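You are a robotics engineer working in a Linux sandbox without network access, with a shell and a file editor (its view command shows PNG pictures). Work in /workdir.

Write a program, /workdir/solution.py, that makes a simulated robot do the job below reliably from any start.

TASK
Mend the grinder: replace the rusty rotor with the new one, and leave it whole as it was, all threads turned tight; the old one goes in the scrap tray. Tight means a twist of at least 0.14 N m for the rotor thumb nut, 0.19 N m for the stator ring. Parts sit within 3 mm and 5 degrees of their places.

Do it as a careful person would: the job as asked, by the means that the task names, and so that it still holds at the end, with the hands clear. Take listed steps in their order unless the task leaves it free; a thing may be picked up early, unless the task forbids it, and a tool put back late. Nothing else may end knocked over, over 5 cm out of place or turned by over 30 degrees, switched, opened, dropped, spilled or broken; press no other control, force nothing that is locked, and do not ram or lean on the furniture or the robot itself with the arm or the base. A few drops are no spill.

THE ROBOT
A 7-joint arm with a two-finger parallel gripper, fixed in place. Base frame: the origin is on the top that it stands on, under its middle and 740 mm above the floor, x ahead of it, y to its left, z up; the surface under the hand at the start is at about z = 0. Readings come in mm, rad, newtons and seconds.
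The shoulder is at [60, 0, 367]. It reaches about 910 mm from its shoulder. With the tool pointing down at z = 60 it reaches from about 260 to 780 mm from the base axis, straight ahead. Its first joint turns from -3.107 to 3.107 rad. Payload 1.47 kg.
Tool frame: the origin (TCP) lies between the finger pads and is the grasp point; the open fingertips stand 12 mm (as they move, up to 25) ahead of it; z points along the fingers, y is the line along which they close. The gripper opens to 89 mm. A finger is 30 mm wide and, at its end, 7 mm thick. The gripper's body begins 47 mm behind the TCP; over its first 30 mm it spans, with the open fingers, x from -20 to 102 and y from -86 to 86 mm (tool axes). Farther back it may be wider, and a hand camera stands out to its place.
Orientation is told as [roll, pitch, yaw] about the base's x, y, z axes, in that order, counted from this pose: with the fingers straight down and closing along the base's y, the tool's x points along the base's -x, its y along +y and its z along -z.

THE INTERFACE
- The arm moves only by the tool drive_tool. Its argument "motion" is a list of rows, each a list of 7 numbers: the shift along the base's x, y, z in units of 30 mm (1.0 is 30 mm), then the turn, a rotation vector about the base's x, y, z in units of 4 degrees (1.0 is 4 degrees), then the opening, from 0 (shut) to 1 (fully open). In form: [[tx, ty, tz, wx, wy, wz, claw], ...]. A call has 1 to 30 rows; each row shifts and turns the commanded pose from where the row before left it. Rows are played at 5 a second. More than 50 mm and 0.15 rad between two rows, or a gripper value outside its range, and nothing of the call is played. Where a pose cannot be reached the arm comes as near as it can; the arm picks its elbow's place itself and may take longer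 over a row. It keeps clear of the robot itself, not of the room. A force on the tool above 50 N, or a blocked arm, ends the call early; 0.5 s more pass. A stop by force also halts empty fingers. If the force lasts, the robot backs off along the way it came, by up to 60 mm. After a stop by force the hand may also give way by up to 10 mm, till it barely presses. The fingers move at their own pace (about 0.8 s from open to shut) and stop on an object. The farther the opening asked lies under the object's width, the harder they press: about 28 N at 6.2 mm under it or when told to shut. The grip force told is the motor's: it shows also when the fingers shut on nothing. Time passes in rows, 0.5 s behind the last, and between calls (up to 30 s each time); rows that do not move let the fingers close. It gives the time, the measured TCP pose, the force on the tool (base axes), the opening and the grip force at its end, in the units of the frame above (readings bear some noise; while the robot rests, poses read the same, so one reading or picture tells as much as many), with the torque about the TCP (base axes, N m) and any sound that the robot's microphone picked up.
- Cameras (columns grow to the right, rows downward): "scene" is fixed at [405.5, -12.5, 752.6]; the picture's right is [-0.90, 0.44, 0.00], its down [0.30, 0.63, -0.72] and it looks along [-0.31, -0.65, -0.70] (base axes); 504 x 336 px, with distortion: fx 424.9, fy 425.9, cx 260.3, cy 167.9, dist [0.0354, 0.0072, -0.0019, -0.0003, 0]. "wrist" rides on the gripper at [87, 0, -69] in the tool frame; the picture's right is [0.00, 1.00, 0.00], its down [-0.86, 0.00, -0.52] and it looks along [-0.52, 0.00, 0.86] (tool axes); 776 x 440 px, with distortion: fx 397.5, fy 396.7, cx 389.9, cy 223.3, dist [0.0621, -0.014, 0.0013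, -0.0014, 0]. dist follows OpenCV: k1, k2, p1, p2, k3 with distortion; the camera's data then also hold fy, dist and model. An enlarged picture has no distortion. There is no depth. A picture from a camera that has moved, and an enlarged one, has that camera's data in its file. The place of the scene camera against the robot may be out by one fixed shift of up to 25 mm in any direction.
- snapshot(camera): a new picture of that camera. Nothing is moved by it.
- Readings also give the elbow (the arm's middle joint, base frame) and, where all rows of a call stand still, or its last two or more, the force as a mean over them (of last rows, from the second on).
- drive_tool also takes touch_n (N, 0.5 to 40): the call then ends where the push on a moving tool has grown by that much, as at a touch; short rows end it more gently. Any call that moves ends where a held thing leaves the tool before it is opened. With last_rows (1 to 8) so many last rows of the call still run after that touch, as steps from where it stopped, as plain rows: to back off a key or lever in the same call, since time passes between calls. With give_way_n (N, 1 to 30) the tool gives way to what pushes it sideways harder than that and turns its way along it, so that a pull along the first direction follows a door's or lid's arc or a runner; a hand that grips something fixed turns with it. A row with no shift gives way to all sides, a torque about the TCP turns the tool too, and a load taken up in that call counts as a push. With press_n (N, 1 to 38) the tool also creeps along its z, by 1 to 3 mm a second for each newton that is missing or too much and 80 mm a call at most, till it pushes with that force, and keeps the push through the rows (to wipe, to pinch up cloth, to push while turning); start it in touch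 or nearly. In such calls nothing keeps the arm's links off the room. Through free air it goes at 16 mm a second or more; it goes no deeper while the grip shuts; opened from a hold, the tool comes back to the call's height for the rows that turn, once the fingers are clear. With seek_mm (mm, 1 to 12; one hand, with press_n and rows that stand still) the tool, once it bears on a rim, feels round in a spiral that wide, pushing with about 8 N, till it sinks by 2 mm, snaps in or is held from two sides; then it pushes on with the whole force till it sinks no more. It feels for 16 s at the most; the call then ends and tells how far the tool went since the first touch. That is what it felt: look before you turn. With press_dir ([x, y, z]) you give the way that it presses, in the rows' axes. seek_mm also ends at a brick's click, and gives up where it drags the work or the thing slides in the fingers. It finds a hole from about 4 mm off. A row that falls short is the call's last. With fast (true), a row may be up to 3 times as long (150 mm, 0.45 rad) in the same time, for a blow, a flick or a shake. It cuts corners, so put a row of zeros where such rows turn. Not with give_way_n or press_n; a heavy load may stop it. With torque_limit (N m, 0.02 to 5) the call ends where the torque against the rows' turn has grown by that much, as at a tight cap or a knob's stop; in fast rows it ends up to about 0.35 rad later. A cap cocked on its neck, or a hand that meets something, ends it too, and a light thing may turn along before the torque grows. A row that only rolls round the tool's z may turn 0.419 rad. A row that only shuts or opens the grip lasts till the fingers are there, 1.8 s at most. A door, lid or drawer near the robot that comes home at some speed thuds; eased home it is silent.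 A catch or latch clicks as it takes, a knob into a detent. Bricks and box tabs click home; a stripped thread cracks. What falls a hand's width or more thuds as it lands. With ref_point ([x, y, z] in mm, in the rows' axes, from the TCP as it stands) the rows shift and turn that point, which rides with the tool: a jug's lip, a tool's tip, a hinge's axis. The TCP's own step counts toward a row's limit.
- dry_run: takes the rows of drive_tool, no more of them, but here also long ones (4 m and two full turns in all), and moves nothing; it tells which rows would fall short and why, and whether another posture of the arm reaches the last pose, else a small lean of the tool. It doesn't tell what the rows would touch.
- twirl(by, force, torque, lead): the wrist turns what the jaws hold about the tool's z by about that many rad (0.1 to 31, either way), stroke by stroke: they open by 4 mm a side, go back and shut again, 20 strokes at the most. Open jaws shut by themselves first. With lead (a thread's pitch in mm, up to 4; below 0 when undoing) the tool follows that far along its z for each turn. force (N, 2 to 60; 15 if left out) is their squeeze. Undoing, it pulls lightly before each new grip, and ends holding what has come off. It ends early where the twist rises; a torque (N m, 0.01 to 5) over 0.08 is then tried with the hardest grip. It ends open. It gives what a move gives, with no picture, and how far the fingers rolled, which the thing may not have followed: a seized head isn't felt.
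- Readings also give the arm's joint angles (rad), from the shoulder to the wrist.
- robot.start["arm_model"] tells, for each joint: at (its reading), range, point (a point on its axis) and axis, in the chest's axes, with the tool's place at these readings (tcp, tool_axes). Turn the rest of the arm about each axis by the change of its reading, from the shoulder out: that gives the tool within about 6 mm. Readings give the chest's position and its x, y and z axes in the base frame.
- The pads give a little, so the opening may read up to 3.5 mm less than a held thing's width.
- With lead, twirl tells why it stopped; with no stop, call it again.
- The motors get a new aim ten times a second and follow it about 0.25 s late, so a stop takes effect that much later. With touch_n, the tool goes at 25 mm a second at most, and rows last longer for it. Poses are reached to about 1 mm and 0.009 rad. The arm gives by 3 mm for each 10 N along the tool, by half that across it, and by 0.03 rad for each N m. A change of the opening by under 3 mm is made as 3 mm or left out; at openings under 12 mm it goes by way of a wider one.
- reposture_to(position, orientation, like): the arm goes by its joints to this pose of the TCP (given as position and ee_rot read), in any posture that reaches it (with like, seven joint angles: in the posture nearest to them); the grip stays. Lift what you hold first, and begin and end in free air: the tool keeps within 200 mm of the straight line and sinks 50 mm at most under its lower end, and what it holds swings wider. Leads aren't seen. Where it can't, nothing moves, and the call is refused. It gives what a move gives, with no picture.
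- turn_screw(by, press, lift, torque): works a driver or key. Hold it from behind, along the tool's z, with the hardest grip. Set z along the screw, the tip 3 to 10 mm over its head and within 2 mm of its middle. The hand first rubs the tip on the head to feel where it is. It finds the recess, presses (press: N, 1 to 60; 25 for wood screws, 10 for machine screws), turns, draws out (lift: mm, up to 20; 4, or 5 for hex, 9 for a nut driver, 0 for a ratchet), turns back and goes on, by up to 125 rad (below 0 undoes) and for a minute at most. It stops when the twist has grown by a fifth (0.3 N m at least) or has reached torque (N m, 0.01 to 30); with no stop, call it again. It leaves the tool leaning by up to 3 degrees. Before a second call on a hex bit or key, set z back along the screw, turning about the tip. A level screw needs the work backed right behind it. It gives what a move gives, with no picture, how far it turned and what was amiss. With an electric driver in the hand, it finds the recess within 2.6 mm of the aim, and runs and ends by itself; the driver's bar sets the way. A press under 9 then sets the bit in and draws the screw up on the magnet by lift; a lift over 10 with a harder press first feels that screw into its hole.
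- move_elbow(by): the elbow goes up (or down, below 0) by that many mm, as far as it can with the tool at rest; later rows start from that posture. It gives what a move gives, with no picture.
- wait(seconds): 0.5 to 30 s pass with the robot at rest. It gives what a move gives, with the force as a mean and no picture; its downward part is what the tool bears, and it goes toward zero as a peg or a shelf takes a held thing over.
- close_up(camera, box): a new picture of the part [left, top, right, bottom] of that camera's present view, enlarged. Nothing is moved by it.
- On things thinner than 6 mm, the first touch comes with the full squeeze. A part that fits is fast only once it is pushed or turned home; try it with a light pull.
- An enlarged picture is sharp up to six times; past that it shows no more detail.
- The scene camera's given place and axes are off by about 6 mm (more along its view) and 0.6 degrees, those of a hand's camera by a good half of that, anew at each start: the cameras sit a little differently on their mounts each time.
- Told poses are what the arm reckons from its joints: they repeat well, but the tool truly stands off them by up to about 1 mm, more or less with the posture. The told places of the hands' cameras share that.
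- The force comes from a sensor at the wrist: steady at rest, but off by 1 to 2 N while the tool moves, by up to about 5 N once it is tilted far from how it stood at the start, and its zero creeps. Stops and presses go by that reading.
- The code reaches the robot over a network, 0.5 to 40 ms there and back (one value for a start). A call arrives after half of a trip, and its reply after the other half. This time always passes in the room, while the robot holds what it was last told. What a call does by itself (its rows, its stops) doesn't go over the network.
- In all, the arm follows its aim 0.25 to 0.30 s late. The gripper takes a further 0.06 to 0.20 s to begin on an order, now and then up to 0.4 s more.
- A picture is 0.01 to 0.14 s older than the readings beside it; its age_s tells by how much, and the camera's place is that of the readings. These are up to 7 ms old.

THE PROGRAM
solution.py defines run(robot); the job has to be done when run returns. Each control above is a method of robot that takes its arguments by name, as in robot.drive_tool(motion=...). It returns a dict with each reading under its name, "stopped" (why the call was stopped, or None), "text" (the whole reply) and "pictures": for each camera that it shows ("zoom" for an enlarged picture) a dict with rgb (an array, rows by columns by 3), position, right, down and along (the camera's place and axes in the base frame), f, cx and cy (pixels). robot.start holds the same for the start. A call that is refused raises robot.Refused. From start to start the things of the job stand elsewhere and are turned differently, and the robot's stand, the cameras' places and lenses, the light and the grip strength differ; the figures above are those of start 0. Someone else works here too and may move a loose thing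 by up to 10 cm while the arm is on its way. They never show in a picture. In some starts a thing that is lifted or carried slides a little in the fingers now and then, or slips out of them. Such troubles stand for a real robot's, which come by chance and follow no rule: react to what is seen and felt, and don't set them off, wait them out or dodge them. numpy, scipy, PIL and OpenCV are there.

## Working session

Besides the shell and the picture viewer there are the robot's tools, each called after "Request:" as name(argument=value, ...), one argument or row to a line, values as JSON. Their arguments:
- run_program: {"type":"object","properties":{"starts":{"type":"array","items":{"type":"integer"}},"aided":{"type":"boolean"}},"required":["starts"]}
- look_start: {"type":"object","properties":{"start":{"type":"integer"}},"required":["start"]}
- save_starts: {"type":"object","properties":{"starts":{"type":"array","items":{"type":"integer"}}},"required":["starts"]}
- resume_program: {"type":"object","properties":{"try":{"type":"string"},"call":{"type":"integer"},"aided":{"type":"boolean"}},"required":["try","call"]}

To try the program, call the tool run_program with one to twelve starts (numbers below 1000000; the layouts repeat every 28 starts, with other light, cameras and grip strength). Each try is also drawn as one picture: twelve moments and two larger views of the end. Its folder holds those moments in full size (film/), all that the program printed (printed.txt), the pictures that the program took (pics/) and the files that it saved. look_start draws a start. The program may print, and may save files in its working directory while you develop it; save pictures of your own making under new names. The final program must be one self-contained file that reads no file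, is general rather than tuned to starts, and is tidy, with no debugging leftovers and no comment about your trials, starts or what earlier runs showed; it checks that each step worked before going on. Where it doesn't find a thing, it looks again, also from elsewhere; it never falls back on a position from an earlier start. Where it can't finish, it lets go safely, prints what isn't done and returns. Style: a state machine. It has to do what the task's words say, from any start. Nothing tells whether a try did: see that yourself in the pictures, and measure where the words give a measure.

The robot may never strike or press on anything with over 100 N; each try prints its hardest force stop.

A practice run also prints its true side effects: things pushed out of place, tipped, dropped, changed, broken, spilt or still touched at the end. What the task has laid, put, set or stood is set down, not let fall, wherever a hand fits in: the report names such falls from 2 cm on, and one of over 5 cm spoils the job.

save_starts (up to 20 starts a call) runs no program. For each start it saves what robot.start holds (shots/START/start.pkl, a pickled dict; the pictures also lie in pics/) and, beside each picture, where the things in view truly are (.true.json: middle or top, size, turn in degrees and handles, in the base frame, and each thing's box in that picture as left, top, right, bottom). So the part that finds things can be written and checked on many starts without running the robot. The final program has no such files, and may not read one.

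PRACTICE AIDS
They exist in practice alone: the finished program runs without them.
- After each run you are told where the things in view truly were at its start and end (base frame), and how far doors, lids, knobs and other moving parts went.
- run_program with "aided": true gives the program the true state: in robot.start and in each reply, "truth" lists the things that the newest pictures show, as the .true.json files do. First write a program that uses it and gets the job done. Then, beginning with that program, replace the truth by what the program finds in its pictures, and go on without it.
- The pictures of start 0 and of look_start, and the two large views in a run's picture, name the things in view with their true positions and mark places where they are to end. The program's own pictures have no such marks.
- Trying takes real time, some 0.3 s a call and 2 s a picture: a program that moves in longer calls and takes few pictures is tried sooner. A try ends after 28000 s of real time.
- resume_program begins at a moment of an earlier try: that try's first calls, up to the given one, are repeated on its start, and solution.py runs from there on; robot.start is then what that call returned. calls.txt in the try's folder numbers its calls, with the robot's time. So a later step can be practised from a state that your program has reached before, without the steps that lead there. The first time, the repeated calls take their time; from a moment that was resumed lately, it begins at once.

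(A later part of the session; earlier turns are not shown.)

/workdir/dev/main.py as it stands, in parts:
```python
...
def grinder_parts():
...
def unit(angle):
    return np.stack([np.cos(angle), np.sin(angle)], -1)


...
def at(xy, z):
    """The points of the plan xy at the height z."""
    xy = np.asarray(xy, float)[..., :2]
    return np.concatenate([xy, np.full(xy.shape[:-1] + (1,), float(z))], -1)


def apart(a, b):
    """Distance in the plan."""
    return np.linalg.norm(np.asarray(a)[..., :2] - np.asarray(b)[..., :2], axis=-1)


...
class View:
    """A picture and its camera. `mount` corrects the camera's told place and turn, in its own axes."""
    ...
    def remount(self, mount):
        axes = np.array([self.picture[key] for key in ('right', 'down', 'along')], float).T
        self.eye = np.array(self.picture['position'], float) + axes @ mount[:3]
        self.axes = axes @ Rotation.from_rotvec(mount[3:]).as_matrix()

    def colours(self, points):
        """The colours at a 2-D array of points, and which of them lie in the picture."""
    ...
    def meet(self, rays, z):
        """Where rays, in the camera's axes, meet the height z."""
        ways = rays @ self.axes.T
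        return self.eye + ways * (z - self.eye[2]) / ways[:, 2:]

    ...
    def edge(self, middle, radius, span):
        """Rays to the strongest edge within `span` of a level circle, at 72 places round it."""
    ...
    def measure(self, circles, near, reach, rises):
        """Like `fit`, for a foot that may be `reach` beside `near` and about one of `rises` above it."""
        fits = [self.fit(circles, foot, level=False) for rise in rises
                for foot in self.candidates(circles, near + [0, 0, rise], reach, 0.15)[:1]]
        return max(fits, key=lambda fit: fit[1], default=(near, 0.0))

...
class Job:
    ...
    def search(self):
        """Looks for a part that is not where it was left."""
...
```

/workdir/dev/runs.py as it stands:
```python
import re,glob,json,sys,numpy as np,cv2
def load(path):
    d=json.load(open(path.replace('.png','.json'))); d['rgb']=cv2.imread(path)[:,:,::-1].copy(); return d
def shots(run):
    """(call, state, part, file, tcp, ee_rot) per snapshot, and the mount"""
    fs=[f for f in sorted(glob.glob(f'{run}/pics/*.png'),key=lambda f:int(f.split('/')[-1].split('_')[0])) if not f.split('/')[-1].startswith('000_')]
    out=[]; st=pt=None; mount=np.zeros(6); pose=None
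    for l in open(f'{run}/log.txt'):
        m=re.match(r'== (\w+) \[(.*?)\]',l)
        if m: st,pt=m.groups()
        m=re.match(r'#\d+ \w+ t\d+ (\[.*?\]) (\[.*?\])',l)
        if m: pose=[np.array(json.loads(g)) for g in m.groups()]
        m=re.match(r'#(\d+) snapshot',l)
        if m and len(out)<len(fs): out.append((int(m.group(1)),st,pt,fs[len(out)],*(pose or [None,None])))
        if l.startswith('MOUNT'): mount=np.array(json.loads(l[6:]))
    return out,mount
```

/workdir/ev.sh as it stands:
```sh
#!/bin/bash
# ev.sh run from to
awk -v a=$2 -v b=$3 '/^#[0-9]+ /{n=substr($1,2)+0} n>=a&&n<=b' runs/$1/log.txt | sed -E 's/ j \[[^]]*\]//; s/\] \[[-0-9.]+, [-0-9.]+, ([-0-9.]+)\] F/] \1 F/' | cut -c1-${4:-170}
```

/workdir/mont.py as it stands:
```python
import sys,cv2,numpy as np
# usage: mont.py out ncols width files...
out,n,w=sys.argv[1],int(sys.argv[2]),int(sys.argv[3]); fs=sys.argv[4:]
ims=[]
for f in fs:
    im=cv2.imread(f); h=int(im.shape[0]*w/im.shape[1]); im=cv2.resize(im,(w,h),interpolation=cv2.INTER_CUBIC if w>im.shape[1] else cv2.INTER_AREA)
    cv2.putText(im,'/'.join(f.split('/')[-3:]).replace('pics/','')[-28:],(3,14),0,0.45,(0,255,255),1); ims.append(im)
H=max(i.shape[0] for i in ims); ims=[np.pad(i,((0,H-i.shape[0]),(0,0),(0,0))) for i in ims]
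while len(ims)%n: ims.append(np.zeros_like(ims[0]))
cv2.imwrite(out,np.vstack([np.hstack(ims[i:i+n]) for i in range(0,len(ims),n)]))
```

```bash
cd /workdir && ./ev.sh 019_start17 255 270 220; echo ------; ./ev.sh 019_start17 400 416 200
```

```text
#255 dr10 t379 [285.8, -534.2, 118.7] -2.312 F [0.2, -0.6, -0.6] Tz -0.01 w 36.0 0 
#256 dr1 t380 [285.9, -534.1, 118.6] -2.312 F [0.12, -0.64, -0.51] Tz 0.0 w 23.5 28 
#257 dr10 t383 [285.3, -534.3, 117.9] -0.033 F [0.1, 0.4, -0.7] Tz 0.02 w 23.5 28 
#258 dr1 t384 [285.3, -534.3, 117.9] -0.033 F [-0.01, 0.19, -0.79] Tz 0.0 w 35.7 0 
#259 dr10 t386 [285.7, -534.0, 118.0] -2.307 F [-0.1, 0.0, -0.4] Tz 0.0 w 35.7 0 
#260 dr1 t388 [285.6, -534.2, 117.9] -2.316 F [0.03, -0.6, -0.41] Tz 0.01 w 23.5 28 
#261 dr5 t389 [285.5, -534.1, 117.5] 2.314 F [0.5, -0.3, -0.6] Tz -0.22 w 23.1 28 stopped in row 5: the torque grew by the amount asked;M
      ~ rotor thumb nut [286.0, -535.0, 100.0] tilt 0 yaw 179.0 rel [0.5, -0.9, -17.5]
== tighten [thumb nut]
#262 dr1 t391 [285.5, -534.1, 117.5] 2.323 F [0.0, -0.5, -0.6] Tz 0.0 w 35.7 0 
#263 REFUSED row 1 steps farther than a row can; nothing moved
== after_fault [thumb nut] row 1 steps farther than a row can; nothing moved
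== recover [thumb nut]
#264 dr1 t392 [285.5, -534.1, 117.5] 2.323 F [0.06, -0.35, -0.53] Tz 0.0 w 40.5 0 
#265 dr3 t393 [285.1, -533.4, 162.3] 2.323 F [0.2, 0.0, -0.7] Tz -0.01 w 40.5 0 
== locate [thumb nut]
#266 dr20 t397 [284.9, -534.2, 192.9] -0.173 F [0.2, 0.0, -0.9] Tz -0.01 w 40.5 0 
#267 dr2 t398 [284.9, -534.2, 192.9] -0.175 F [0.26, 0.0, -0.79] Tz 0.0 w 40.5 0 
#268 snapshot wrist 
   . resembles thumb nut [285.92, -534.7, 93.0] -> True 
   . find thumb nut [285.5, -534.1, 93.0] 30 -> [285.92, -534.7, 93.0] 
== grasp [thumb nut]
#269 dr2 t399 [285.6, -534.4, 141.8] -0.175 F [-0.1, -0.2, -0.6] Tz 0.0 w 40.5 0 
#270 dr5 t401 [285.6, -534.4, 117.3] -0.175 F [-0.1, -0.2, -0.7] Tz -0.01 w 40.5 0 
------
#400 dr1 t618 [285.0, -535.0, 99.4] -2.305 F [0.37, -1.19, -0.26] Tz -0.01 w 57.5 28 
#401 dr6 t620 [285.5, -533.7, 99.0] 1.532 F [1.4, 1.6, 1.8] Tz -0.03 w 57.5 28 
      ~ stator ring [286.0, -535.0, 89.0] tilt 0 yaw 4.0 rel [0.5, -1.3, -10.0]
#402 dr13 t621 [285.7, -533.8, 99.0] 1.323 F [1.2, 1.0, 0.5] Tz -0.26 w 57.5 28 stopped in row 3: the torque grew by the amount asked;M
== tighten [stator ring]
#403 dr1 t622 [285.9, -533.3, 98.6] 1.33 F [-0.2, 0.2, -0.4] Tz -0.01 w 69.4 0 
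#404 dr3 t623 [286.0, -534.4, 98.8] 2.484 F [-0.4, 0.0, -0.5] Tz -0.01 w 69.4 0 
#405 dr1 t625 [285.7, -534.6, 98.9] 2.482 F [-0.2, 0.49, -0.13] Tz 0.05 w 58.1 28 
#406 dr23 t626 [285.7, -534.6, 98.9] 2.389 F [0.1, 0.7, -0.5] Tz -0.12 w 58.1 28 stopped in row 3: the torque grew by the amount asked;M
#407 dr1 t628 [285.5, -534.6, 98.8] 2.395 F [-0.3, 0.5, -0.5] Tz -0.01 w 75.5 0 
#408 dr3 t629 [286.3, -534.6, 144.3] 2.395 F [-0.3, 0.4, -0.1] Tz -0.01 w 75.5 0 
== check_step [stator ring]
#409 dr3 t630 [285.8, -534.5, 194.5] 2.395 F [-0.2, 0.5, -0.2] Tz -0.01 w 75.5 0 
#410 snapshot wrist 
   . resembles stator ring [285.75, -534.85, 59.0] -> True 
   . find stator ring [285.62, -534.83, 59.0] 15 -> [285.75, -534.85, 59.0] 
   . update_axis . -> True [270.42, -520.71]
== after_fault [stator ring] the stator ring is not seated
== recover [stator ring]
#411 dr1 t631 [285.3, -534.3, 193.8] 2.395 F [-0.03, 0.57, -0.48] Tz -0.02 w 75.5 0 
#412 dr3 t632 [285.5, -535.0, 239.8] 2.395 F [0.2, 0.2, -0.4] Tz -0.01 w 75.5 0 
== locate [stator ring]
#413 dr2 t633 [285.4, -535.4, 157.4] 2.375 F [0.0, 0.2, -0.3] Tz 0.0 w 75.5 0 
#414 dr2 t634 [285.4, -535.0, 157.1] 2.377 F [-0.2, 0.21, -0.58] Tz 0.0 w 75.5 0 
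#415 snapshot wrist 
   . resembles stator ring [266.5, -516.72, 22.0] -> True 
   . find stator ring [285.75, -534.85, 22.0] 30 -> [266.5, -516.72, 22.0] 
#416 dr19 t638 [266.2, -517.0, 157.4] -0.04 F [-0.3, 0.3, -0.1] Tz -0.01 w 75.5 0 
```

```bash
cd /workdir && ./ev.sh 019_start1 220 236 200; echo ------; ./ev.sh 019_start8 205 220 200; for r in 0 1 4 8 12 13 17 22; do grep EVENTS runs/019_start$r/log.txt | cut -c1-600; done
```

```text
#220 dr3 t329 [332.1, -520.5, 139.4] -2.217 F [-0.1, 0.3, 0.1] Tz 0.0 w 58.3 0 
== check_step [new rotor]
#221 dr2 t330 [332.6, -520.3, 162.0] -2.217 F [-0.1, 0.5, 0.1] Tz 0.0 w 58.3 0 
#222 snapshot wrist 
   . resembles new rotor [329.14, -525.08, 69.0] -> True 
   . find new rotor [329.22, -525.37, 69.0] 15 -> [329.14, -525.08, 69.0] 
   . update_axis . -> True [328.97, -525.39]
== locate [thumb nut]
#223 dr9 t332 [369.7, -208.6, 141.0] -2.426 F [0.2, 1.0, 0.1] Tz 0.0 w 40.3 0 
#224 dr2 t333 [370.1, -208.8, 100.7] -2.427 F [0.1, 0.6, -0.1] Tz 0.0 w 40.3 0 
#225 snapshot wrist 
   . resembles thumb nut [368.15, -213.35, 9.0] -> True 
   . find thumb nut [368.12, -213.5, 9.0] 30 -> [368.15, -213.35, 9.0] 
== grasp [thumb nut]
#226 dr2 t334 [369.9, -209.2, 50.0] -2.426 F [-0.2, 0.4, 0.3] Tz 0.0 w 40.3 0 
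#227 dr5 t336 [371.3, -209.2, 33.3] -2.427 F [-0.3, 0.6, 0.9] Tz -0.01 w 40.3 0 stopped in row 5: touch
== after_fault [thumb nut] the fingers met something on their way round the thumb nut
== recover [thumb nut]
#228 dr1 t336 [371.3, -209.2, 33.3] -2.427 F [0.03, 0.54, 0.74] Tz -0.01 w 40.3 0 
#229 dr3 t338 [371.1, -209.5, 77.9] -2.426 F [-0.2, 0.4, 0.0] Tz 0.0 w 40.3 0 
== locate [thumb nut]
#230 dr1 t338 [371.1, -208.8, 111.2] -2.427 F [0.0, 0.4, 0.1] Tz 0.01 w 40.3 0 
#231 dr1 t339 [371.5, -209.1, 110.9] -2.427 F [0.0, 0.5, 0.0] Tz 0.0 w 40.3 0 
#232 dr2 t340 [371.4, -209.0, 110.9] -2.427 F [0.0, 0.53, 0.04] Tz 0.0 w 40.3 0 
#233 snapshot wrist 
   . resembles thumb nut [368.27, -213.26, 9.0] -> True 
   . find thumb nut [368.15, -213.35, 9.0] 30 -> [368.27, -213.26, 9.0] 
== grasp [thumb nut]
#234 dr2 t341 [371.4, -209.1, 59.2] -2.426 F [-0.2, 1.0, 0.0] Tz 0.0 w 40.3 0 
#235 dr5 t343 [371.3, -209.1, 36.3] -2.426 F [-0.3, 0.6, 0.0] Tz 0.0 w 40.3 0 
#236 dr1 t344 [371.3, -209.2, 35.5] -2.426 F [-0.05, 0.37, 0.17] Tz 0.0 w 23.5 28 
      ~ rotor thumb nut [368.0, -212.0, 16.0] tilt 0 yaw -162.0 rel [-3.3, -2.8, -19.5]
------
#205 dr2 t313 [566.8, -112.9, 163.8] 2.993 F [0.3, 0.4, -0.2] Tz -0.01 w 58.3 0 
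#206 snapshot wrist 
   . resembles new rotor [569.34, -109.98, 69.0] -> True 
   . find new rotor [569.67, -109.78, 69.0] 15 -> [569.34, -109.98, 69.0] 
   . update_axis . -> True [569.65, -109.74]
== locate [thumb nut]
#207 dr6 t315 [750.9, 24.0, 141.8] -3.128 F [0.3, 0.3, -0.3] Tz -0.01 w 39.6 0 
#208 dr2 t316 [752.1, 23.2, 102.9] -3.13 F [0.7, 0.4, 0.4] Tz -0.01 w 39.6 0 
#209 snapshot wrist 
   . resembles thumb nut [754.95, 26.84, 9.0] -> True 
   . find thumb nut [754.93, 26.7, 9.0] 30 -> [754.95, 26.84, 9.0] 
== grasp [thumb nut]
#210 dr2 t317 [752.4, 23.7, 51.9] -3.128 F [0.6, 0.5, -0.2] Tz -0.01 w 39.6 0 
#211 dr5 t319 [751.9, 23.7, 33.8] -3.128 F [-0.1, 0.4, 0.9] Tz 0.02 w 39.6 0 stopped in row 5: touch
== after_fault [thumb nut] the fingers met something on their way round the thumb nut
== recover [thumb nut]
#212 dr1 t319 [751.9, 23.8, 33.8] -3.128 F [0.11, 0.4, 0.56] Tz 0.01 w 39.6 0 
#213 dr3 t320 [751.2, 23.8, 77.0] -3.129 F [0.3, 0.5, -0.6] Tz 0.0 w 39.6 0 
== locate [thumb nut]
#214 dr1 t322 [752.0, 23.9, 110.2] -3.129 F [0.4, 0.5, -0.1] Tz 0.0 w 39.6 0 
#215 dr1 t324 [752.0, 23.9, 110.3] -3.129 F [0.4, 0.4, -0.1] Tz 0.0 w 39.6 0 
#216 dr2 t324 [752.0, 23.9, 110.3] -3.129 F [0.45, 0.38, -0.06] Tz 0.0 w 39.6 0 
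#217 snapshot wrist 
   . resembles thumb nut [755.03, 26.82, 9.0] -> True 
   . find thumb nut [754.95, 26.84, 9.0] 30 -> [755.03, 26.82, 9.0] 
== grasp [thumb nut]
#218 dr2 t326 [752.3, 24.3, 59.8] -3.128 F [0.6, 0.6, 0.6] Tz 0.0 w 39.6 0 
#219 dr5 t327 [751.7, 24.3, 35.6] -3.129 F [0.3, 0.3, -0.2] Tz 0.0 w 39.6 0 
#220 dr1 t328 [751.9, 23.8, 35.7] -3.129 F [0.28, 0.63, -0.03] Tz 0.0 w 23.1 28 
      ~ rotor thumb nut [755.0, 24.0, 16.0] tilt 0 yaw 74.0 rel [3.1, 0.2, -19.7]
EVENTS ['thumb nut#212:the fingers missed the thumb nut', 'thumb nut#218:search']
EVENTS ['hopper#59:stopped in row 11: the held thing left the to', 'thumb nut#227:the fingers met something on their way round ', 'hopper#347:stopped in row 5: the held thing left the too', 'hopper#359:stopped in row 3: the held thing left the too']
EVENTS ['stator ring#330:the stator ring is not seated', 'stator ring#335:search', 'stator ring#341:search', 'stator ring#348:search', 'stator ring#355:search', 'stator ring#362:search', 'stator ring#369:search', 'stator ring#376:search', 'stator ring#383:search', 'stator ring#387:the stator ring does not stay in place']
EVENTS ['thumb nut#211:the fingers met something on their way round ']
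EVENTS []
EVENTS []
EVENTS ['thumb nut#263:row 1 steps farther than a row can; nothing m', 'stator ring#410:the stator ring is not seated', 'stator ring#418:search', 'stator ring#425:search', 'stator ring#436:search', 'stator ring#443:search', 'stator ring#450:search', 'stator ring#463:the fingers missed the stator ring', 'stator ring#469:search', 'stator ring#479:search', 'stator ring#483:the stator ring does not stay in place']
EVENTS []
```

```bash
cd /workdir && grep -h -B2 -A3 -i "sank\|seek\|felt\|first touch" runs/019_start1/log.txt runs/019_start8/log.txt | sed -E 's/ j \[[^]]*\]//' | cut -c1-330 | head -30
cat > solution.py <<'E'
import numpy as np
def run(robot):
    s=1
    for name,ax in (('x',0),('z',2)):
        for d in (0.1,0.2,0.3,0.5,0.8,1.2,2,4):
            row=[0,0,0,0,0,s*0.41/np.radians(4),1]; row[ax]=s*d/30
            try:
                robot.drive_tool(motion=[row]); s=-s; print(name,d,'ok',end='; ')
            except robot.Refused as e: print(name,d,'no',end='; ')
    for d in (0.005,0.01,0.02,0.04,0.08):
        row=[0,0,0,s*d/np.radians(4),0,s*0.40/np.radians(4),1]
        try:
            robot.drive_tool(motion=[row]); s=-s; print('tilt',d,'ok',end='; ')
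        except robot.Refused as e: print('tilt',d,'no',end='; ')
E
```

```text
      ~ new rotor [330.0, -524.0, 88.0] tilt 0 yaw 97.0 rel [0.4, 0.6, -16.5]
   . lower 97.70 -> 6.80 
#218 dr1 t325 [330.1, -524.4, 96.6] [0.0, -0.009, -2.225] F [-0.12, 0.13, 6.0] Tz 0.0 w 38.4 28 the tool went since the first touch: [0.7, 0.2, -1.0]
      ~ new rotor [330.0, -524.0, 81.0] tilt 1 yaw 97.0 rel [-0.1, 0.4, -15.6]
#219 dr1 t327 [330.0, -524.4, 96.6] [0.0, -0.009, -2.225] F [0.2, 0.15, -0.26] Tz 0.0 w 58.3 0 
      ~ new rotor [330.0, -524.0, 81.0] tilt 0 yaw 97.0 rel [0.0, 0.4, -15.6]
--
      ~ rotor thumb nut [333.0, -521.0, 111.0] tilt 0 yaw -150.0 rel [-2.1, -2.9, -19.1]
   . lower 126.92 -> 3.18 
#247 dr1 t367 [332.6, -521.1, 126.7] [0.007, -0.007, -2.231] F [0.5, 1.46, 7.35] Tz -0.01 w 23.5 28 the tool went since the first touch: [-3.1, -2.6, -3.7] | stopped in row 1: it sank and bears again, or is held from two sides;M
      ~ rotor thumb nut [330.0, -524.0, 108.0] tilt 0 yaw -147.0 rel [-2.6, -2.9, -18.7]
== screw_on [thumb nut]
#248 dr1 t368 [332.5, -521.3, 126.7] [0.005, 0.0, -2.231] F [-0.8, 3.2, 3.3] Tz -0.03 w 23.5 28 
--
      ~ rusty rotor [361.0, -282.0, 25.0] tilt 0 yaw 14.0 rel [-208.1, -172.7, -75.7]
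   . lower 98.27 -> 2.43 
#202 dr1 t309 [569.0, -110.1, 96.9] [-0.002, 0.005, 2.998] F [-0.53, -0.43, 5.96] Tz -0.01 w 40.0 28 the tool went since the first touch: [-0.2, -0.8, -0.9]
      ~ new rotor [569.0, -110.0, 81.0] tilt 0 yaw 115.0 rel [0.0, 0.1, -15.9]
#203 dr1 t311 [569.0, -110.1, 96.9] [-0.002, 0.005, 2.998] F [0.59, 0.5, -0.43] Tz 0.0 w 58.3 0 
#204 dr3 t312 [566.4, -112.6, 137.4] [0.0, -0.002, 2.993] F [0.5, 0.5, -0.3] Tz 0.0 w 58.3 0 
--
      ~ rotor thumb nut [567.0, -112.0, 111.0] tilt 0 yaw 175.0 rel [-0.8, 3.9, -22.2]
   . lower 130.21 -> 2.99 
#230 dr1 t349 [569.9, -112.5, 129.6] [0.018, -0.009, -1.379] F [0.35, 0.4, 6.92] Tz 0.01 w 23.1 28 the tool went since the first touch: [1.8, 3.4, -3.3] | stopped in row 1: it sank and bears again, or is held from two sides;M
      ~ rotor thumb nut [569.0, -109.0, 108.0] tilt 0 yaw 176.0 rel [-0.9, 3.5, -21.6]
== screw_on [thumb nut]
#231 dr1 t350 [570.2, -112.6, 129.6] [0.009, 0.0, -1.379] F [0.5, 0.2, 0.0] Tz 0.0 w 23.1 28 
--
      ~ grinder hopper [570.0, -110.0, 142.0] tilt 0 yaw 45.0 rel [-0.3, 0.7, -23.0]
   . lower 157.77 -> 7.23 
```

Request:
run_program(
  starts=[0],
  aided=true,
)

```text
start 0: the program ran to its end; ended at 14 s after 21 calls; force stops 0; side effects: none; picture: runs/020_start0/film.png
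truly, at the start (base frame, mm): new rotor middle [171.0, -402.0, 21.0], turned -9.0 degrees; grinder hopper middle [230.0, -525.0, 134.0], turned 90.0 degrees; hopper lid middle [230.0, -525.0, 165.0], turned 90.0 degrees; stator ring middle [230.0, -525.0, 89.0], turned 90.0 degrees; scrap top [205.0, -795.0, 13.0], turned 90.0 degrees; grinder leaflet middle [-176.0, -641.0, 133.0], turned 107.0 degrees
truly, at the end (base frame, mm): new rotor middle [171.0, -402.0, 21.0], turned -9.0 degrees; grinder hopper middle [230.0, -525.0, 134.0], turned 90.0 degrees; hopper lid middle [230.0, -525.0, 165.0], turned 90.0 degrees; stator ring middle [230.0, -525.0, 89.0], turned 90.0 degrees; scrap top [205.0, -795.0, 13.0], turned 90.0 degrees; grinder leaflet middle [-176.0, -641.0, 133.0], turned 107.0 degrees
x 0.1 ok; x 0.2 ok; x 0.3 ok; x 0.5 ok; x 0.8 ok; x 1.2 ok; x 2 ok; x 4 no; z 0.1 ok; z 0.2 ok; z 0.3 ok; z 0.5 ok; z 0.8 ok; z 1.2 ok; z 2 no; z 4 no; tilt 0.005 ok; tilt 0.01 ok; tilt 0.02 ok; tilt 0.04 ok; tilt 0.08 ok;
```

```bash
cd /workdir && cat > dev/t_share.py <<'E'
import sys,re,json,numpy as np,collections
sys.path.insert(0,'dev')
from main import *
from runs import *
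P={p.name:p for p in grinder_parts()}
S=collections.defaultdict(list)
import glob
for run in sorted(glob.glob('runs/019_*')):
    sh,mount=shots(run); txt=open(run+'/log.txt').read()
    off=np.array(json.loads(re.search(r'OFFSET (.*)',txt).group(1)))
    files={c:f for c,_,_,f,_,_ in sh}; cur=None
    for l in txt.split('\n'):
        m=re.match(r'#(\d+) snapshot',l)
        if m: cur=int(m.group(1))
        m=re.match(r'   \. find (.*?) (\[.*?\]) (\d+) -> (\[.*\])',l)
        if m:
            p=P[m.group(1)]; foot=np.array(json.loads(m.group(4)))
            d=load(files[cur]); d['position']=np.array(d['position'])-off; v=View(d,mount)
            sh_=[]
            for r,h in p.circles:
                e=v.edge(foot+[0,0,h],r,0.7)
                sh_.append(np.sum(np.abs(apart(v.meet(e,foot[2]+h),foot)-r)<0.4)/72)
            S[(p.name,foot[2],int(m.group(3))>100)].append(sh_)
for k in sorted(S):
    a=np.array(S[k]); print(k,len(a),'min',a.min(0).round(2),'med',np.median(a,0).round(2))
E
python3 dev/t_share.py
```

```text
('hopper', np.float64(9.0), False) 17 min [0.49 0.97] med [1. 1.]
('hopper', np.float64(109.0), False) 14 min [0.89 0.99] med [1. 1.]
('hopper lid', np.float64(9.0), False) 14 min [0.96] med [1.]
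('hopper lid', np.float64(152.0), False) 14 min [0.9] med [1.]
('new rotor', np.float64(9.0), False) 12 min [0.99 0.99] med [1. 1.]
('new rotor', np.float64(9.0), True) 8 min [0.79 0.49] med [0.98 0.94]
('new rotor', np.float64(69.0), False) 8 min [0.94 0.5 ] med [0.97 0.62]
('rusty rotor', np.float64(13.0), False) 8 min [0.68 0.96] med [0.87 1.  ]
('rusty rotor', np.float64(69.0), False) 8 min [0.67 0.38] med [0.77 0.49]
('stator ring', np.float64(9.0), False) 20 min [0.4  0.36] med [0.85 0.9 ]
('stator ring', np.float64(9.0), True) 15 min [0.1  0.82] med [0.19 1.  ]
('stator ring', np.float64(22.0), False) 1 min [0.35 0.47] med [0.35 0.47]
('stator ring', np.float64(59.0), False) 16 min [0.74 0.81] med [0.94 0.91]
('thumb nut', np.float64(9.0), False) 19 min [0.57 0.88] med [0.67 1.  ]
('thumb nut', np.float64(9.0), True) 1 min [0.82 1.  ] med [0.82 1.  ]
('thumb nut', np.float64(93.0), False) 17 min [0.46 0.83] med [0.62 0.99]
```

```bash
cd /workdir && sed -i "s#sorted(glob.glob('runs/019_\*'))#[f'runs/019_start{i}' for i in (0,1,8,12,13,22)]#" dev/t_share.py && python3 dev/t_share.py | grep -i ring; grep -h "\. measure" runs/019_*/log.txt | sed -E 's/.*measure \(\(([0-9.]+).*-> \(.*\], ([0-9.]+)\).*/\1 \2/' | sort | awk '{a[$1]=a[$1]" "$2} END{for(k in a) print k, a[k]}' | cut -c1-200; grep -h "check_hold ->" runs/019_*/log.txt | sed -E 's/.*\[(.*)\]/\1/' | awk -F, '{printf "%s/%s ", $1,$3}' | cut -c1-2500
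```

```text
('stator ring', np.float64(9.0), False) 12 min [0.83 0.82] med [0.86 0.92]
('stator ring', np.float64(59.0), False) 12 min [0.74 0.81] med [0.94 0.9 ]
27.40  0.53 0.54 0.58 0.60 0.62 0.64 0.64 0.65 0.66 0.67 0.67 0.67 0.67 0.68 0.69 0.69 0.70 0.71 0.71 0.72 0.85 0.87 0.91 0.91 0.92 0.92 0.92 0.92 0.93 0.94 0.95 0.97
17.75  0.24 0.25 0.25 0.27 0.28 0.30 0.31 0.31 0.32 0.32 0.33 0.33 0.33 0.34 0.34 0.35 0.35 0.35 0.38 0.40 0.41 0.41 0.42 0.42 0.44 0.44 0.44 0.44 0.47 0.48 0.51 0.51
29.70  0.60 0.60 0.62 0.62 0.64 0.64 0.64 0.64 0.65 0.65 0.65 0.67 0.67 0.67 0.68 0.68 0.68 0.69 0.71 0.72 0.72 0.72 0.74 0.74 0.75 0.75 0.76 0.79
10.95  0.94 0.96 0.96 0.96 0.96 0.96 0.97 0.97 0.97 0.97 0.97 0.98 0.98 0.98 0.98 0.99 0.99 0.99 0.99 0.99 0.99 0.99 0.99 0.99 0.99 0.99 0.99 0.99 0.99 1.00 1.00 1.00 1.00 1.00
16.10  0.68 0.69 0.71 0.75 0.77 0.79 0.81 0.86 0.96 0.97 0.99 0.99 0.99 0.99 0.99 1.00 1.00 1.00 1.00 1.00 1.00 1.00 1.00 1.00 1.00 1.00 1.00 1.00
0.53/ 35.16 0.52/ 35.63 0.22/ 48.42 -0.24/ 49.09 1.44/ 38.33 1.39/ 40.17 0.16/ 27.07 0.07/ 29.4 -1.39/ 28.32 0.64/ 28.62 0.7/ 28.6 1.42/ 25.49 1.46/ 25.3 0.85/ 38.73 1.09/ 38.9 -0.65/ 49.07 -0.53/ 49.25 -0.27/ 36.1 -0.31/ 35.61 -0.29/ 35.91 -1.14/ 36.56 -1.5/ 48.98 -1.27/ 48.75 0.21/ 48.36 -0.31/ 48.53 -0.65/ 39.91 0.34/ 39.17 -0.73/ 26.81 -0.27/ 28.26 0.81/ 28.97 -1.02/ 28.85 -1.16/ 28.7 -4.69/ 25.87 -4.85/ 25.92 -0.86/ 40.2 -0.59/ 43.17 -0.52/ 48.79 -0.24/ 49.58 -0.71/ 49.07 -0.64/ 48.94 -0.22/ 36.03 -0.1/ 36.0 -0.04/ 35.92 0.34/ 36.03 0.65/ 48.15 0.41/ 48.07 1.38/ 39.31 1.07/ 39.59 -0.19/ 26.84 0.9/ 28.53 0.1/ 28.19 -0.11/ 27.65 -0.32/ 27.33 0.85/ 25.39 1.19/ 25.99 2.27/ 39.28 2.04/ 40.14 -0.34/ 49.62 -0.04/ 49.68 0.77/ 35.05 0.36/ 35.22 0.19/ 34.94 -0.39/ 36.02 -1.36/ 49.08 -1.51/ 49.28 0.55/ 38.95 2.17/ 39.99 -0.76/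 27.98 -0.74/ 30.18 -2.25/ 29.71 -0.76/ 29.16 -0.85/ 28.84 -1.23/ 27.65 -0.58/ 27.35 1.51/ 38.58 0.72/ 39.25 -0.93/ 49.32 -1.01/ 49.39 -0.71/ 36.9 -1.1/ 37.07 -0.53/ 35.87 -1.07/ 36.82 -1.52/ 49.22 -1.8/ 49.29 0.52/ 41.14 0.35/ 41.43 1.45/ 26.54 0.99/ 27.48 -1.53/ 28.6 -0.87/ 27.86 -1.05/ 27.8 -0.39/ 26.48 -0.13/ 25.66 -0.27/ 23.59 0.48/ 24.35 -0.32/ 40.7 -0.47/ 40.92 0.58/ 35.81 0.73/ 35.19 -1.21/ 49.26 -0.45/ 49.6 0.0/ 40.0 1.47/ 40.18 0.56/ 26.93 0.29/ 28.35 -2.13/ 28.57 -1.12/ 28.89 -1.4/ 29.04 -1.4/ 29.45 -1.48/ 29.55 -1.15/ 26.76 -0.32/ 26.26 0.0/ 40.0 0.0/ 40.0 -0.88/ 49.44 -0.95/ 49.44 -0.47/ 37.39 -0.39/ 36.82 -0.12/ 36.91 -0.02/ 36.5 -0.83/ 49.3 -0.86/ 49.26 0.17/ 40.6 -0.02/ 40.88 -0.1/ 27.68 0.01/ 27.79 -1.33/ 29.1 -2.07/ 28.97 -2.21/ 29.16 -1.2/ 28.04 -0.42/ 27.91 -0.21/ 26.67 -0.31/ 27.32 0.12/ 39.77 -0.44/ 40.29 0.04/ 38.01 0.03/ 37.08 -0.37/ 49.58 0.0/ 49.22 0.0/ 40.0 1.3/ 44.57 0.3/ 26.77 0.53/ 28.88 -1.07/ 29.62 -0.67/ 28.42 -0.33/ 29.27 2.98/ 26.87 2.88/ 29.21 0.0/ 40.0 0.0/ 40.0 -0.8/ 48.47 -0.58/ 48.77 -0.88/ 36.81 -0.9/ 36.71 
```

```bash
cd /workdir && python3 - <<'E'
import sys; sys.path.insert(0,'dev')
from runs import *
import subprocess
fs=[]
for r in ('019_start0','019_start8'):
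    sh,m=shots('runs/'+r)
    fs+=[f for c,st,pt,f,_,_ in sh if pt=='stator ring' and st in('install','park')]
subprocess.run(['python3','mont.py','/tmp/m.png','2','776']+fs)
E
for r in 0 1 4 8 12 13 17 22; do awk '/^== install/{p=1; printf "%s: ", $3} /^== (screw_on|check_step|after_fault)/{if(p) printf " | "; p=0} p&&/\. lower/{printf "%s ", $NF} p&&/first touch/{match($0,/first touch: \[[^]]*\]/); printf "SEEK%s", substr($0,RSTART+12,RLENGTH-12)}' runs/019_start$r/log.txt; echo; done
```

```text
[new: -0.30  | [thumb: 0.50  | [stator: 2.70 SEEK [0.2, 0.7, -2.2] | [hopper]: 0.35  | [hopper: 0.49  | 
[new: 6.80 SEEK [0.7, 0.2, -1.0] | [thumb: 3.18 SEEK [-3.1, -2.6, -3.7] | [stator: -0.37  | [hopper]:  | [hopper]: 0.36  | [hopper: 0.20  | 
[new: 21.19 SEEK [-1.0, 1.1, -0.2] | [thumb: -0.62  | [stator: -0.49  | 
[new: 2.43 SEEK [-0.2, -0.8, -0.9] | [thumb: 2.99 SEEK [1.8, 3.4, -3.3] | [stator: -0.30  | [hopper]: 7.23 SEEK [-3.0, 0.7, 0.7] | [hopper: -0.21  | 
[new: 0.67  | [thumb: 0.61  | [stator: 2.36 SEEK [-2.2, 0.5, -2.2] | [hopper]: 7.62 SEEK [-2.1, -2.2, 0.6] | [hopper: 0.18  | 
[new: 21.96 SEEK [0.1, 0.8, -21.8] | [thumb: -0.25  | [stator: 1.55 SEEK [0.2, 0.0, -0.8] | [hopper]: 8.41 SEEK [-0.4, 1.2, -8.5] | [hopper: -1.07  | 
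[new: 21.70 SEEK [-0.2, 0.6, -12.3] | [thumb: 2.74 SEEK [-0.3, 0.3, -2.6] | [thumb: 0.85  | [stator: -0.82  | 
[new: 32.25 SEEK [-1.8, -0.4, -21.6] | [thumb: -0.26  | [stator: -0.10  | [hopper]: -0.04  | [hopper: -0.62  | 
```

View /tmp/m.png

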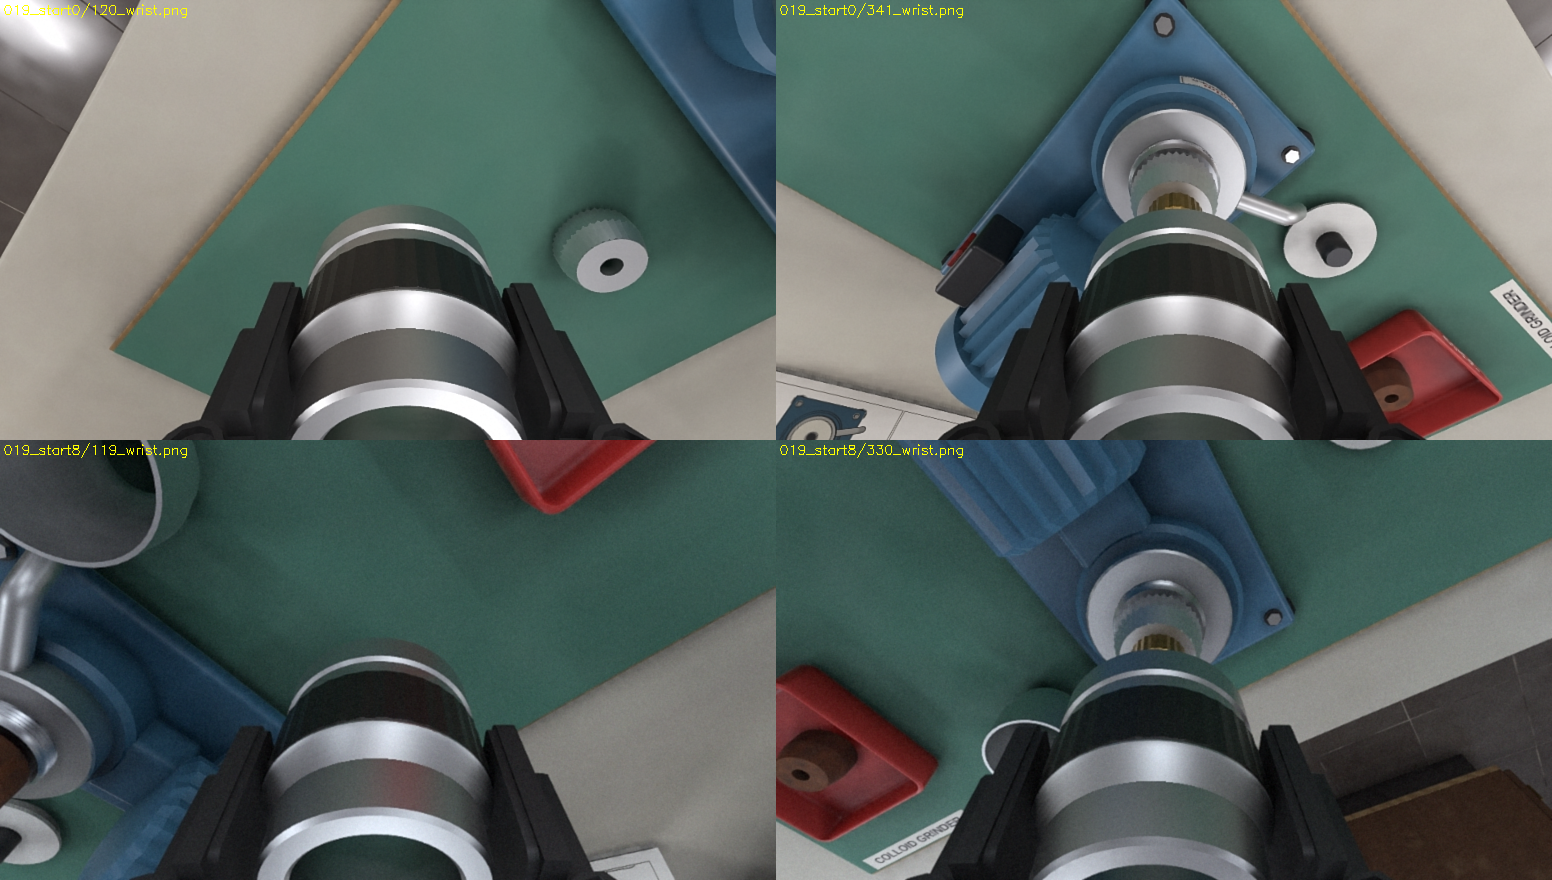

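```bash
cd /workdir && grep -A9 "lower.*1.55" runs/019_start13/log.txt | sed -E 's/ j \[[^]]*\]//' | cut -c1-230
cat > dev/t_band.py <<'E'
import sys,re,json,numpy as np
sys.path.insert(0,'dev')
from main import *
from runs import *
import matplotlib; matplotlib.use('Agg'); import matplotlib.pyplot as plt
fig,ax=plt.subplots(2,3,figsize=(15,10))
for k,i in enumerate((0,8,12)):
    run=f'runs/019_start{i}'
    sh,mount=shots(run); txt=open(run+'/log.txt').read()
    off=np.array(json.loads(re.search(r'OFFSET (.*)',txt).group(1)))
    foot=np.array(json.loads(re.search(r'find stator ring \[.*?\] 30 -> (\[.*?\])',txt).group(1)))
    fs=[f for c,st,pt,f,_,_ in sh if pt=='stator ring' and st in('locate','grasp')][:2]
    R=np.arange(22,32,0.1); H=np.arange(-2,62,0.25)
    tot=[]
    for f in fs:
        d=load(f); d['position']=np.array(d['position'])-off; v=View(d,mount)
        a0=np.arctan2(*(v.eye-foot)[1::-1]); ang=a0+np.linspace(-0.9,0.9,40)
        M=np.zeros((len(H),len(R)))
        for j,h in enumerate(H):
            pts=at(foot[:2]+unit(ang)[:,None]*R[:,None],foot[2]+h)
            rgb,seen=v.colours(pts)
            g=np.gradient(np.sqrt(rgb+8),axis=1).sum(-1)*seen
            M[j]=np.abs(g.mean(0))
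        tot.append(M)
    for r_,M in enumerate(tot):
        ax[r_,k].imshow(M,origin='lower',extent=[R[0],R[-1],H[0],H[-1]],aspect='auto',vmax=np.percentile(M,99.5))
plt.tight_layout(); plt.savefig('/tmp/m.png',dpi=80)
E
python3 dev/t_band.py
```

```text
   . lower 103.25 -> 1.55 
#284 dr1 t436 [230.8, -524.9, 103.0] [-0.009, -0.007, -2.409] F [-0.25, -1.55, 4.14] Tz 0.03 w 56.1 27 the tool went since the first touch: [0.2, 0.0, -0.8] | stopped in row 1: it sank and bears again, or is held from two sides;M
      ~ stator ring [230.0, -525.0, 94.0] tilt 0 yaw 27.0 rel [-0.8, -0.1, -9.0]
== screw_on [stator ring]
#285 dr1 t436 [230.8, -524.9, 103.0] [-0.009, -0.007, -2.407] F [0.8, 1.9, 0.4] Tz -0.03 w 56.1 27 
#286 dr10 t439 [229.9, -525.2, 102.0] [-0.006, -0.002, -0.12] F [-1.6, 3.5, 0.3] Tz 0.04 w 56.1 26 
      ~ stator ring [230.0, -525.0, 93.0] tilt 0 yaw 158.0 rel [0.1, 0.2, -9.0]
#287 dr5 t441 [230.0, -525.2, 102.0] [-0.004, 0.002, -0.115] F [-1.9, 2.8, -3.0] Tz 0.03 w 56.1 27 stopped in row 5: touch
#288 dr1 t442 [230.0, -525.2, 102.0] [-0.004, 0.002, -0.115] F [-2.5, 1.0, -3.9] Tz -0.02 w 56.1 27 
   . comes_free -> False Traceback (most recent call last):
  File "/workdir/dev/t_band.py", line 5, in <module>
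    import matplotlib; matplotlib.use('Agg'); import matplotlib.pyplot as plt
    ^^^^^^^^^^^^^^^^^
ModuleNotFoundError: No module named 'matplotlib'
```

```bash
cd /workdir && python3 - <<'E'
s=open('dev/t_band.py').read()
s=s.replace("import matplotlib; matplotlib.use('Agg'); import matplotlib.pyplot as plt\n","").replace("fig,ax=plt.subplots(2,3,figsize=(15,10))","cols=[]")
s=s[:s.index("    for r_,M in enumerate(tot):")]+'''    im=np.stack([np.clip(M/np.percentile(M,99.5),0,1) for M in tot]+[0*tot[0]],-1)[::-1,:,::-1]
    im=cv2.resize((im*255).astype(np.uint8),None,fx=4,fy=3,interpolation=cv2.INTER_NEAREST).copy()
    for h in range(0,61,5): cv2.putText(im,str(h),(0,int((H[-1]-h)*12)+5),0,0.4,(255,255,255))
    for r in range(23,32): cv2.putText(im,str(r),(int((r-22)*40)-6,10),0,0.4,(255,255,255))
    cols.append(im)
cv2.imwrite('/tmp/m.png',np.hstack(cols))
'''
open('dev/t_band.py','w').write(s)
E
python3 dev/t_band.py
```

```text
(no output)
```

View /tmp/m.png

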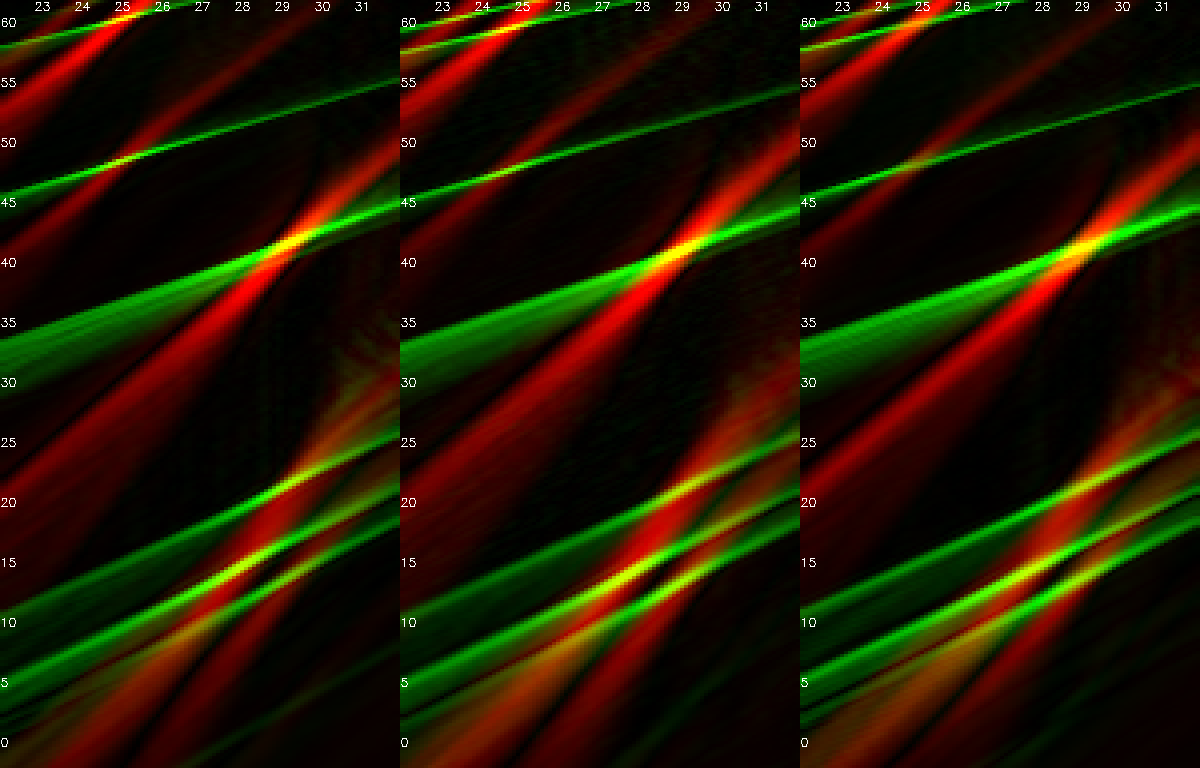

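```bash
cd /workdir && cat > dev/t_hold.py <<'E'
import sys,re,json,numpy as np,glob,collections
sys.path.insert(0,'dev')
from main import *
from runs import *
P={p.name:p for p in grinder_parts()}
alts={'stator ring':[P['stator ring'].circles,[(24.9,48.3),(29,41.5),(29,21.4)],[(24.75,60),(24.9,48.3),(29,41.5),(29,21.4),(28,15)],[(29,41.5),(29,21.4)]]}
E=collections.defaultdict(list)
for run in sorted(glob.glob('runs/019_*')):
    sh,mount=shots(run); txt=open(run+'/log.txt').read()
    off=np.array(json.loads(re.search(r'OFFSET (.*)',txt).group(1)))
    finds={}; cur=None
    for l in txt.split('\n'):
        m=re.match(r'#(\d+) snapshot',l)
        if m: cur=int(m.group(1))
        m=re.match(r'   \. find (.*?) (\[.*?\]) (\d+) -> (\[.*\])',l)
        if m: finds[cur]=np.array(json.loads(m.group(4)))
    for i,(c,st,pt,f,tcp,rot) in enumerate(sh):
        if st!='grasp' or sh[i-1][0] not in finds: continue
        foot=finds[sh[i-1][0]]; p=P[pt]
        axes=Rotation.from_euler('xyz',rot).as_matrix()*[-1,1,-1]
        exp=axes.T@(foot-tcp)
        d=load(f); d['position']=np.array(d['position'])-off; v=View(d,mount)
        for k,cs in enumerate(alts.get(pt,[p.circles])):
            ft,share=v.measure(cs,tcp+axes@[0,0,p.grip],10,(0,-3,3,-6))
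            h=axes.T@(ft-tcp)
            E[(pt,k)].append([h[0]-exp[0],h[1],h[2]-exp[2],share])
for k in sorted(E):
    a=np.array(E[k]); print(k,len(a),'mean',a.mean(0).round(2),'sd',a.std(0).round(2),'minshare',a[:,3].min().round(2))
E
python3 dev/t_hold.py
```

```text
('hopper', 0) 17 mean [-0.48 -0.16  0.07  0.77] sd [0.37 0.2  0.29 0.14] minshare 0.53
('hopper lid', 0) 14 mean [-0.09 -0.11  0.2   0.68] sd [0.43 0.2  0.63 0.04] minshare 0.6
('new rotor', 0) 10 mean [-0.61 -0.14  0.41  1.  ] sd [0.54 0.16 0.28 0.01] minshare 0.97
('rusty rotor', 0) 8 mean [-1.07 -0.12  0.54  0.76] sd [0.61 0.13 0.48 0.06] minshare 0.68
('stator ring', 0) 16 mean [ 0.93 -0.2  -0.69  0.36] sd [0.89 0.16 0.67 0.08] minshare 0.24
('stator ring', 1) 16 mean [-0.57 -0.17  0.77  0.52] sd [0.5  0.14 0.63 0.05] minshare 0.45
('stator ring', 2) 16 mean [-0.33 -0.18  0.47  0.49] sd [0.31 0.13 0.32 0.04] minshare 0.43
('stator ring', 3) 16 mean [-0.97 -0.18  1.45  0.57] sd [0.47 0.13 0.49 0.04] minshare 0.49
('thumb nut', 0) 17 mean [-0.04 -0.18 -0.3   0.98] sd [0.49 0.27 0.46 0.02] minshare 0.96
```

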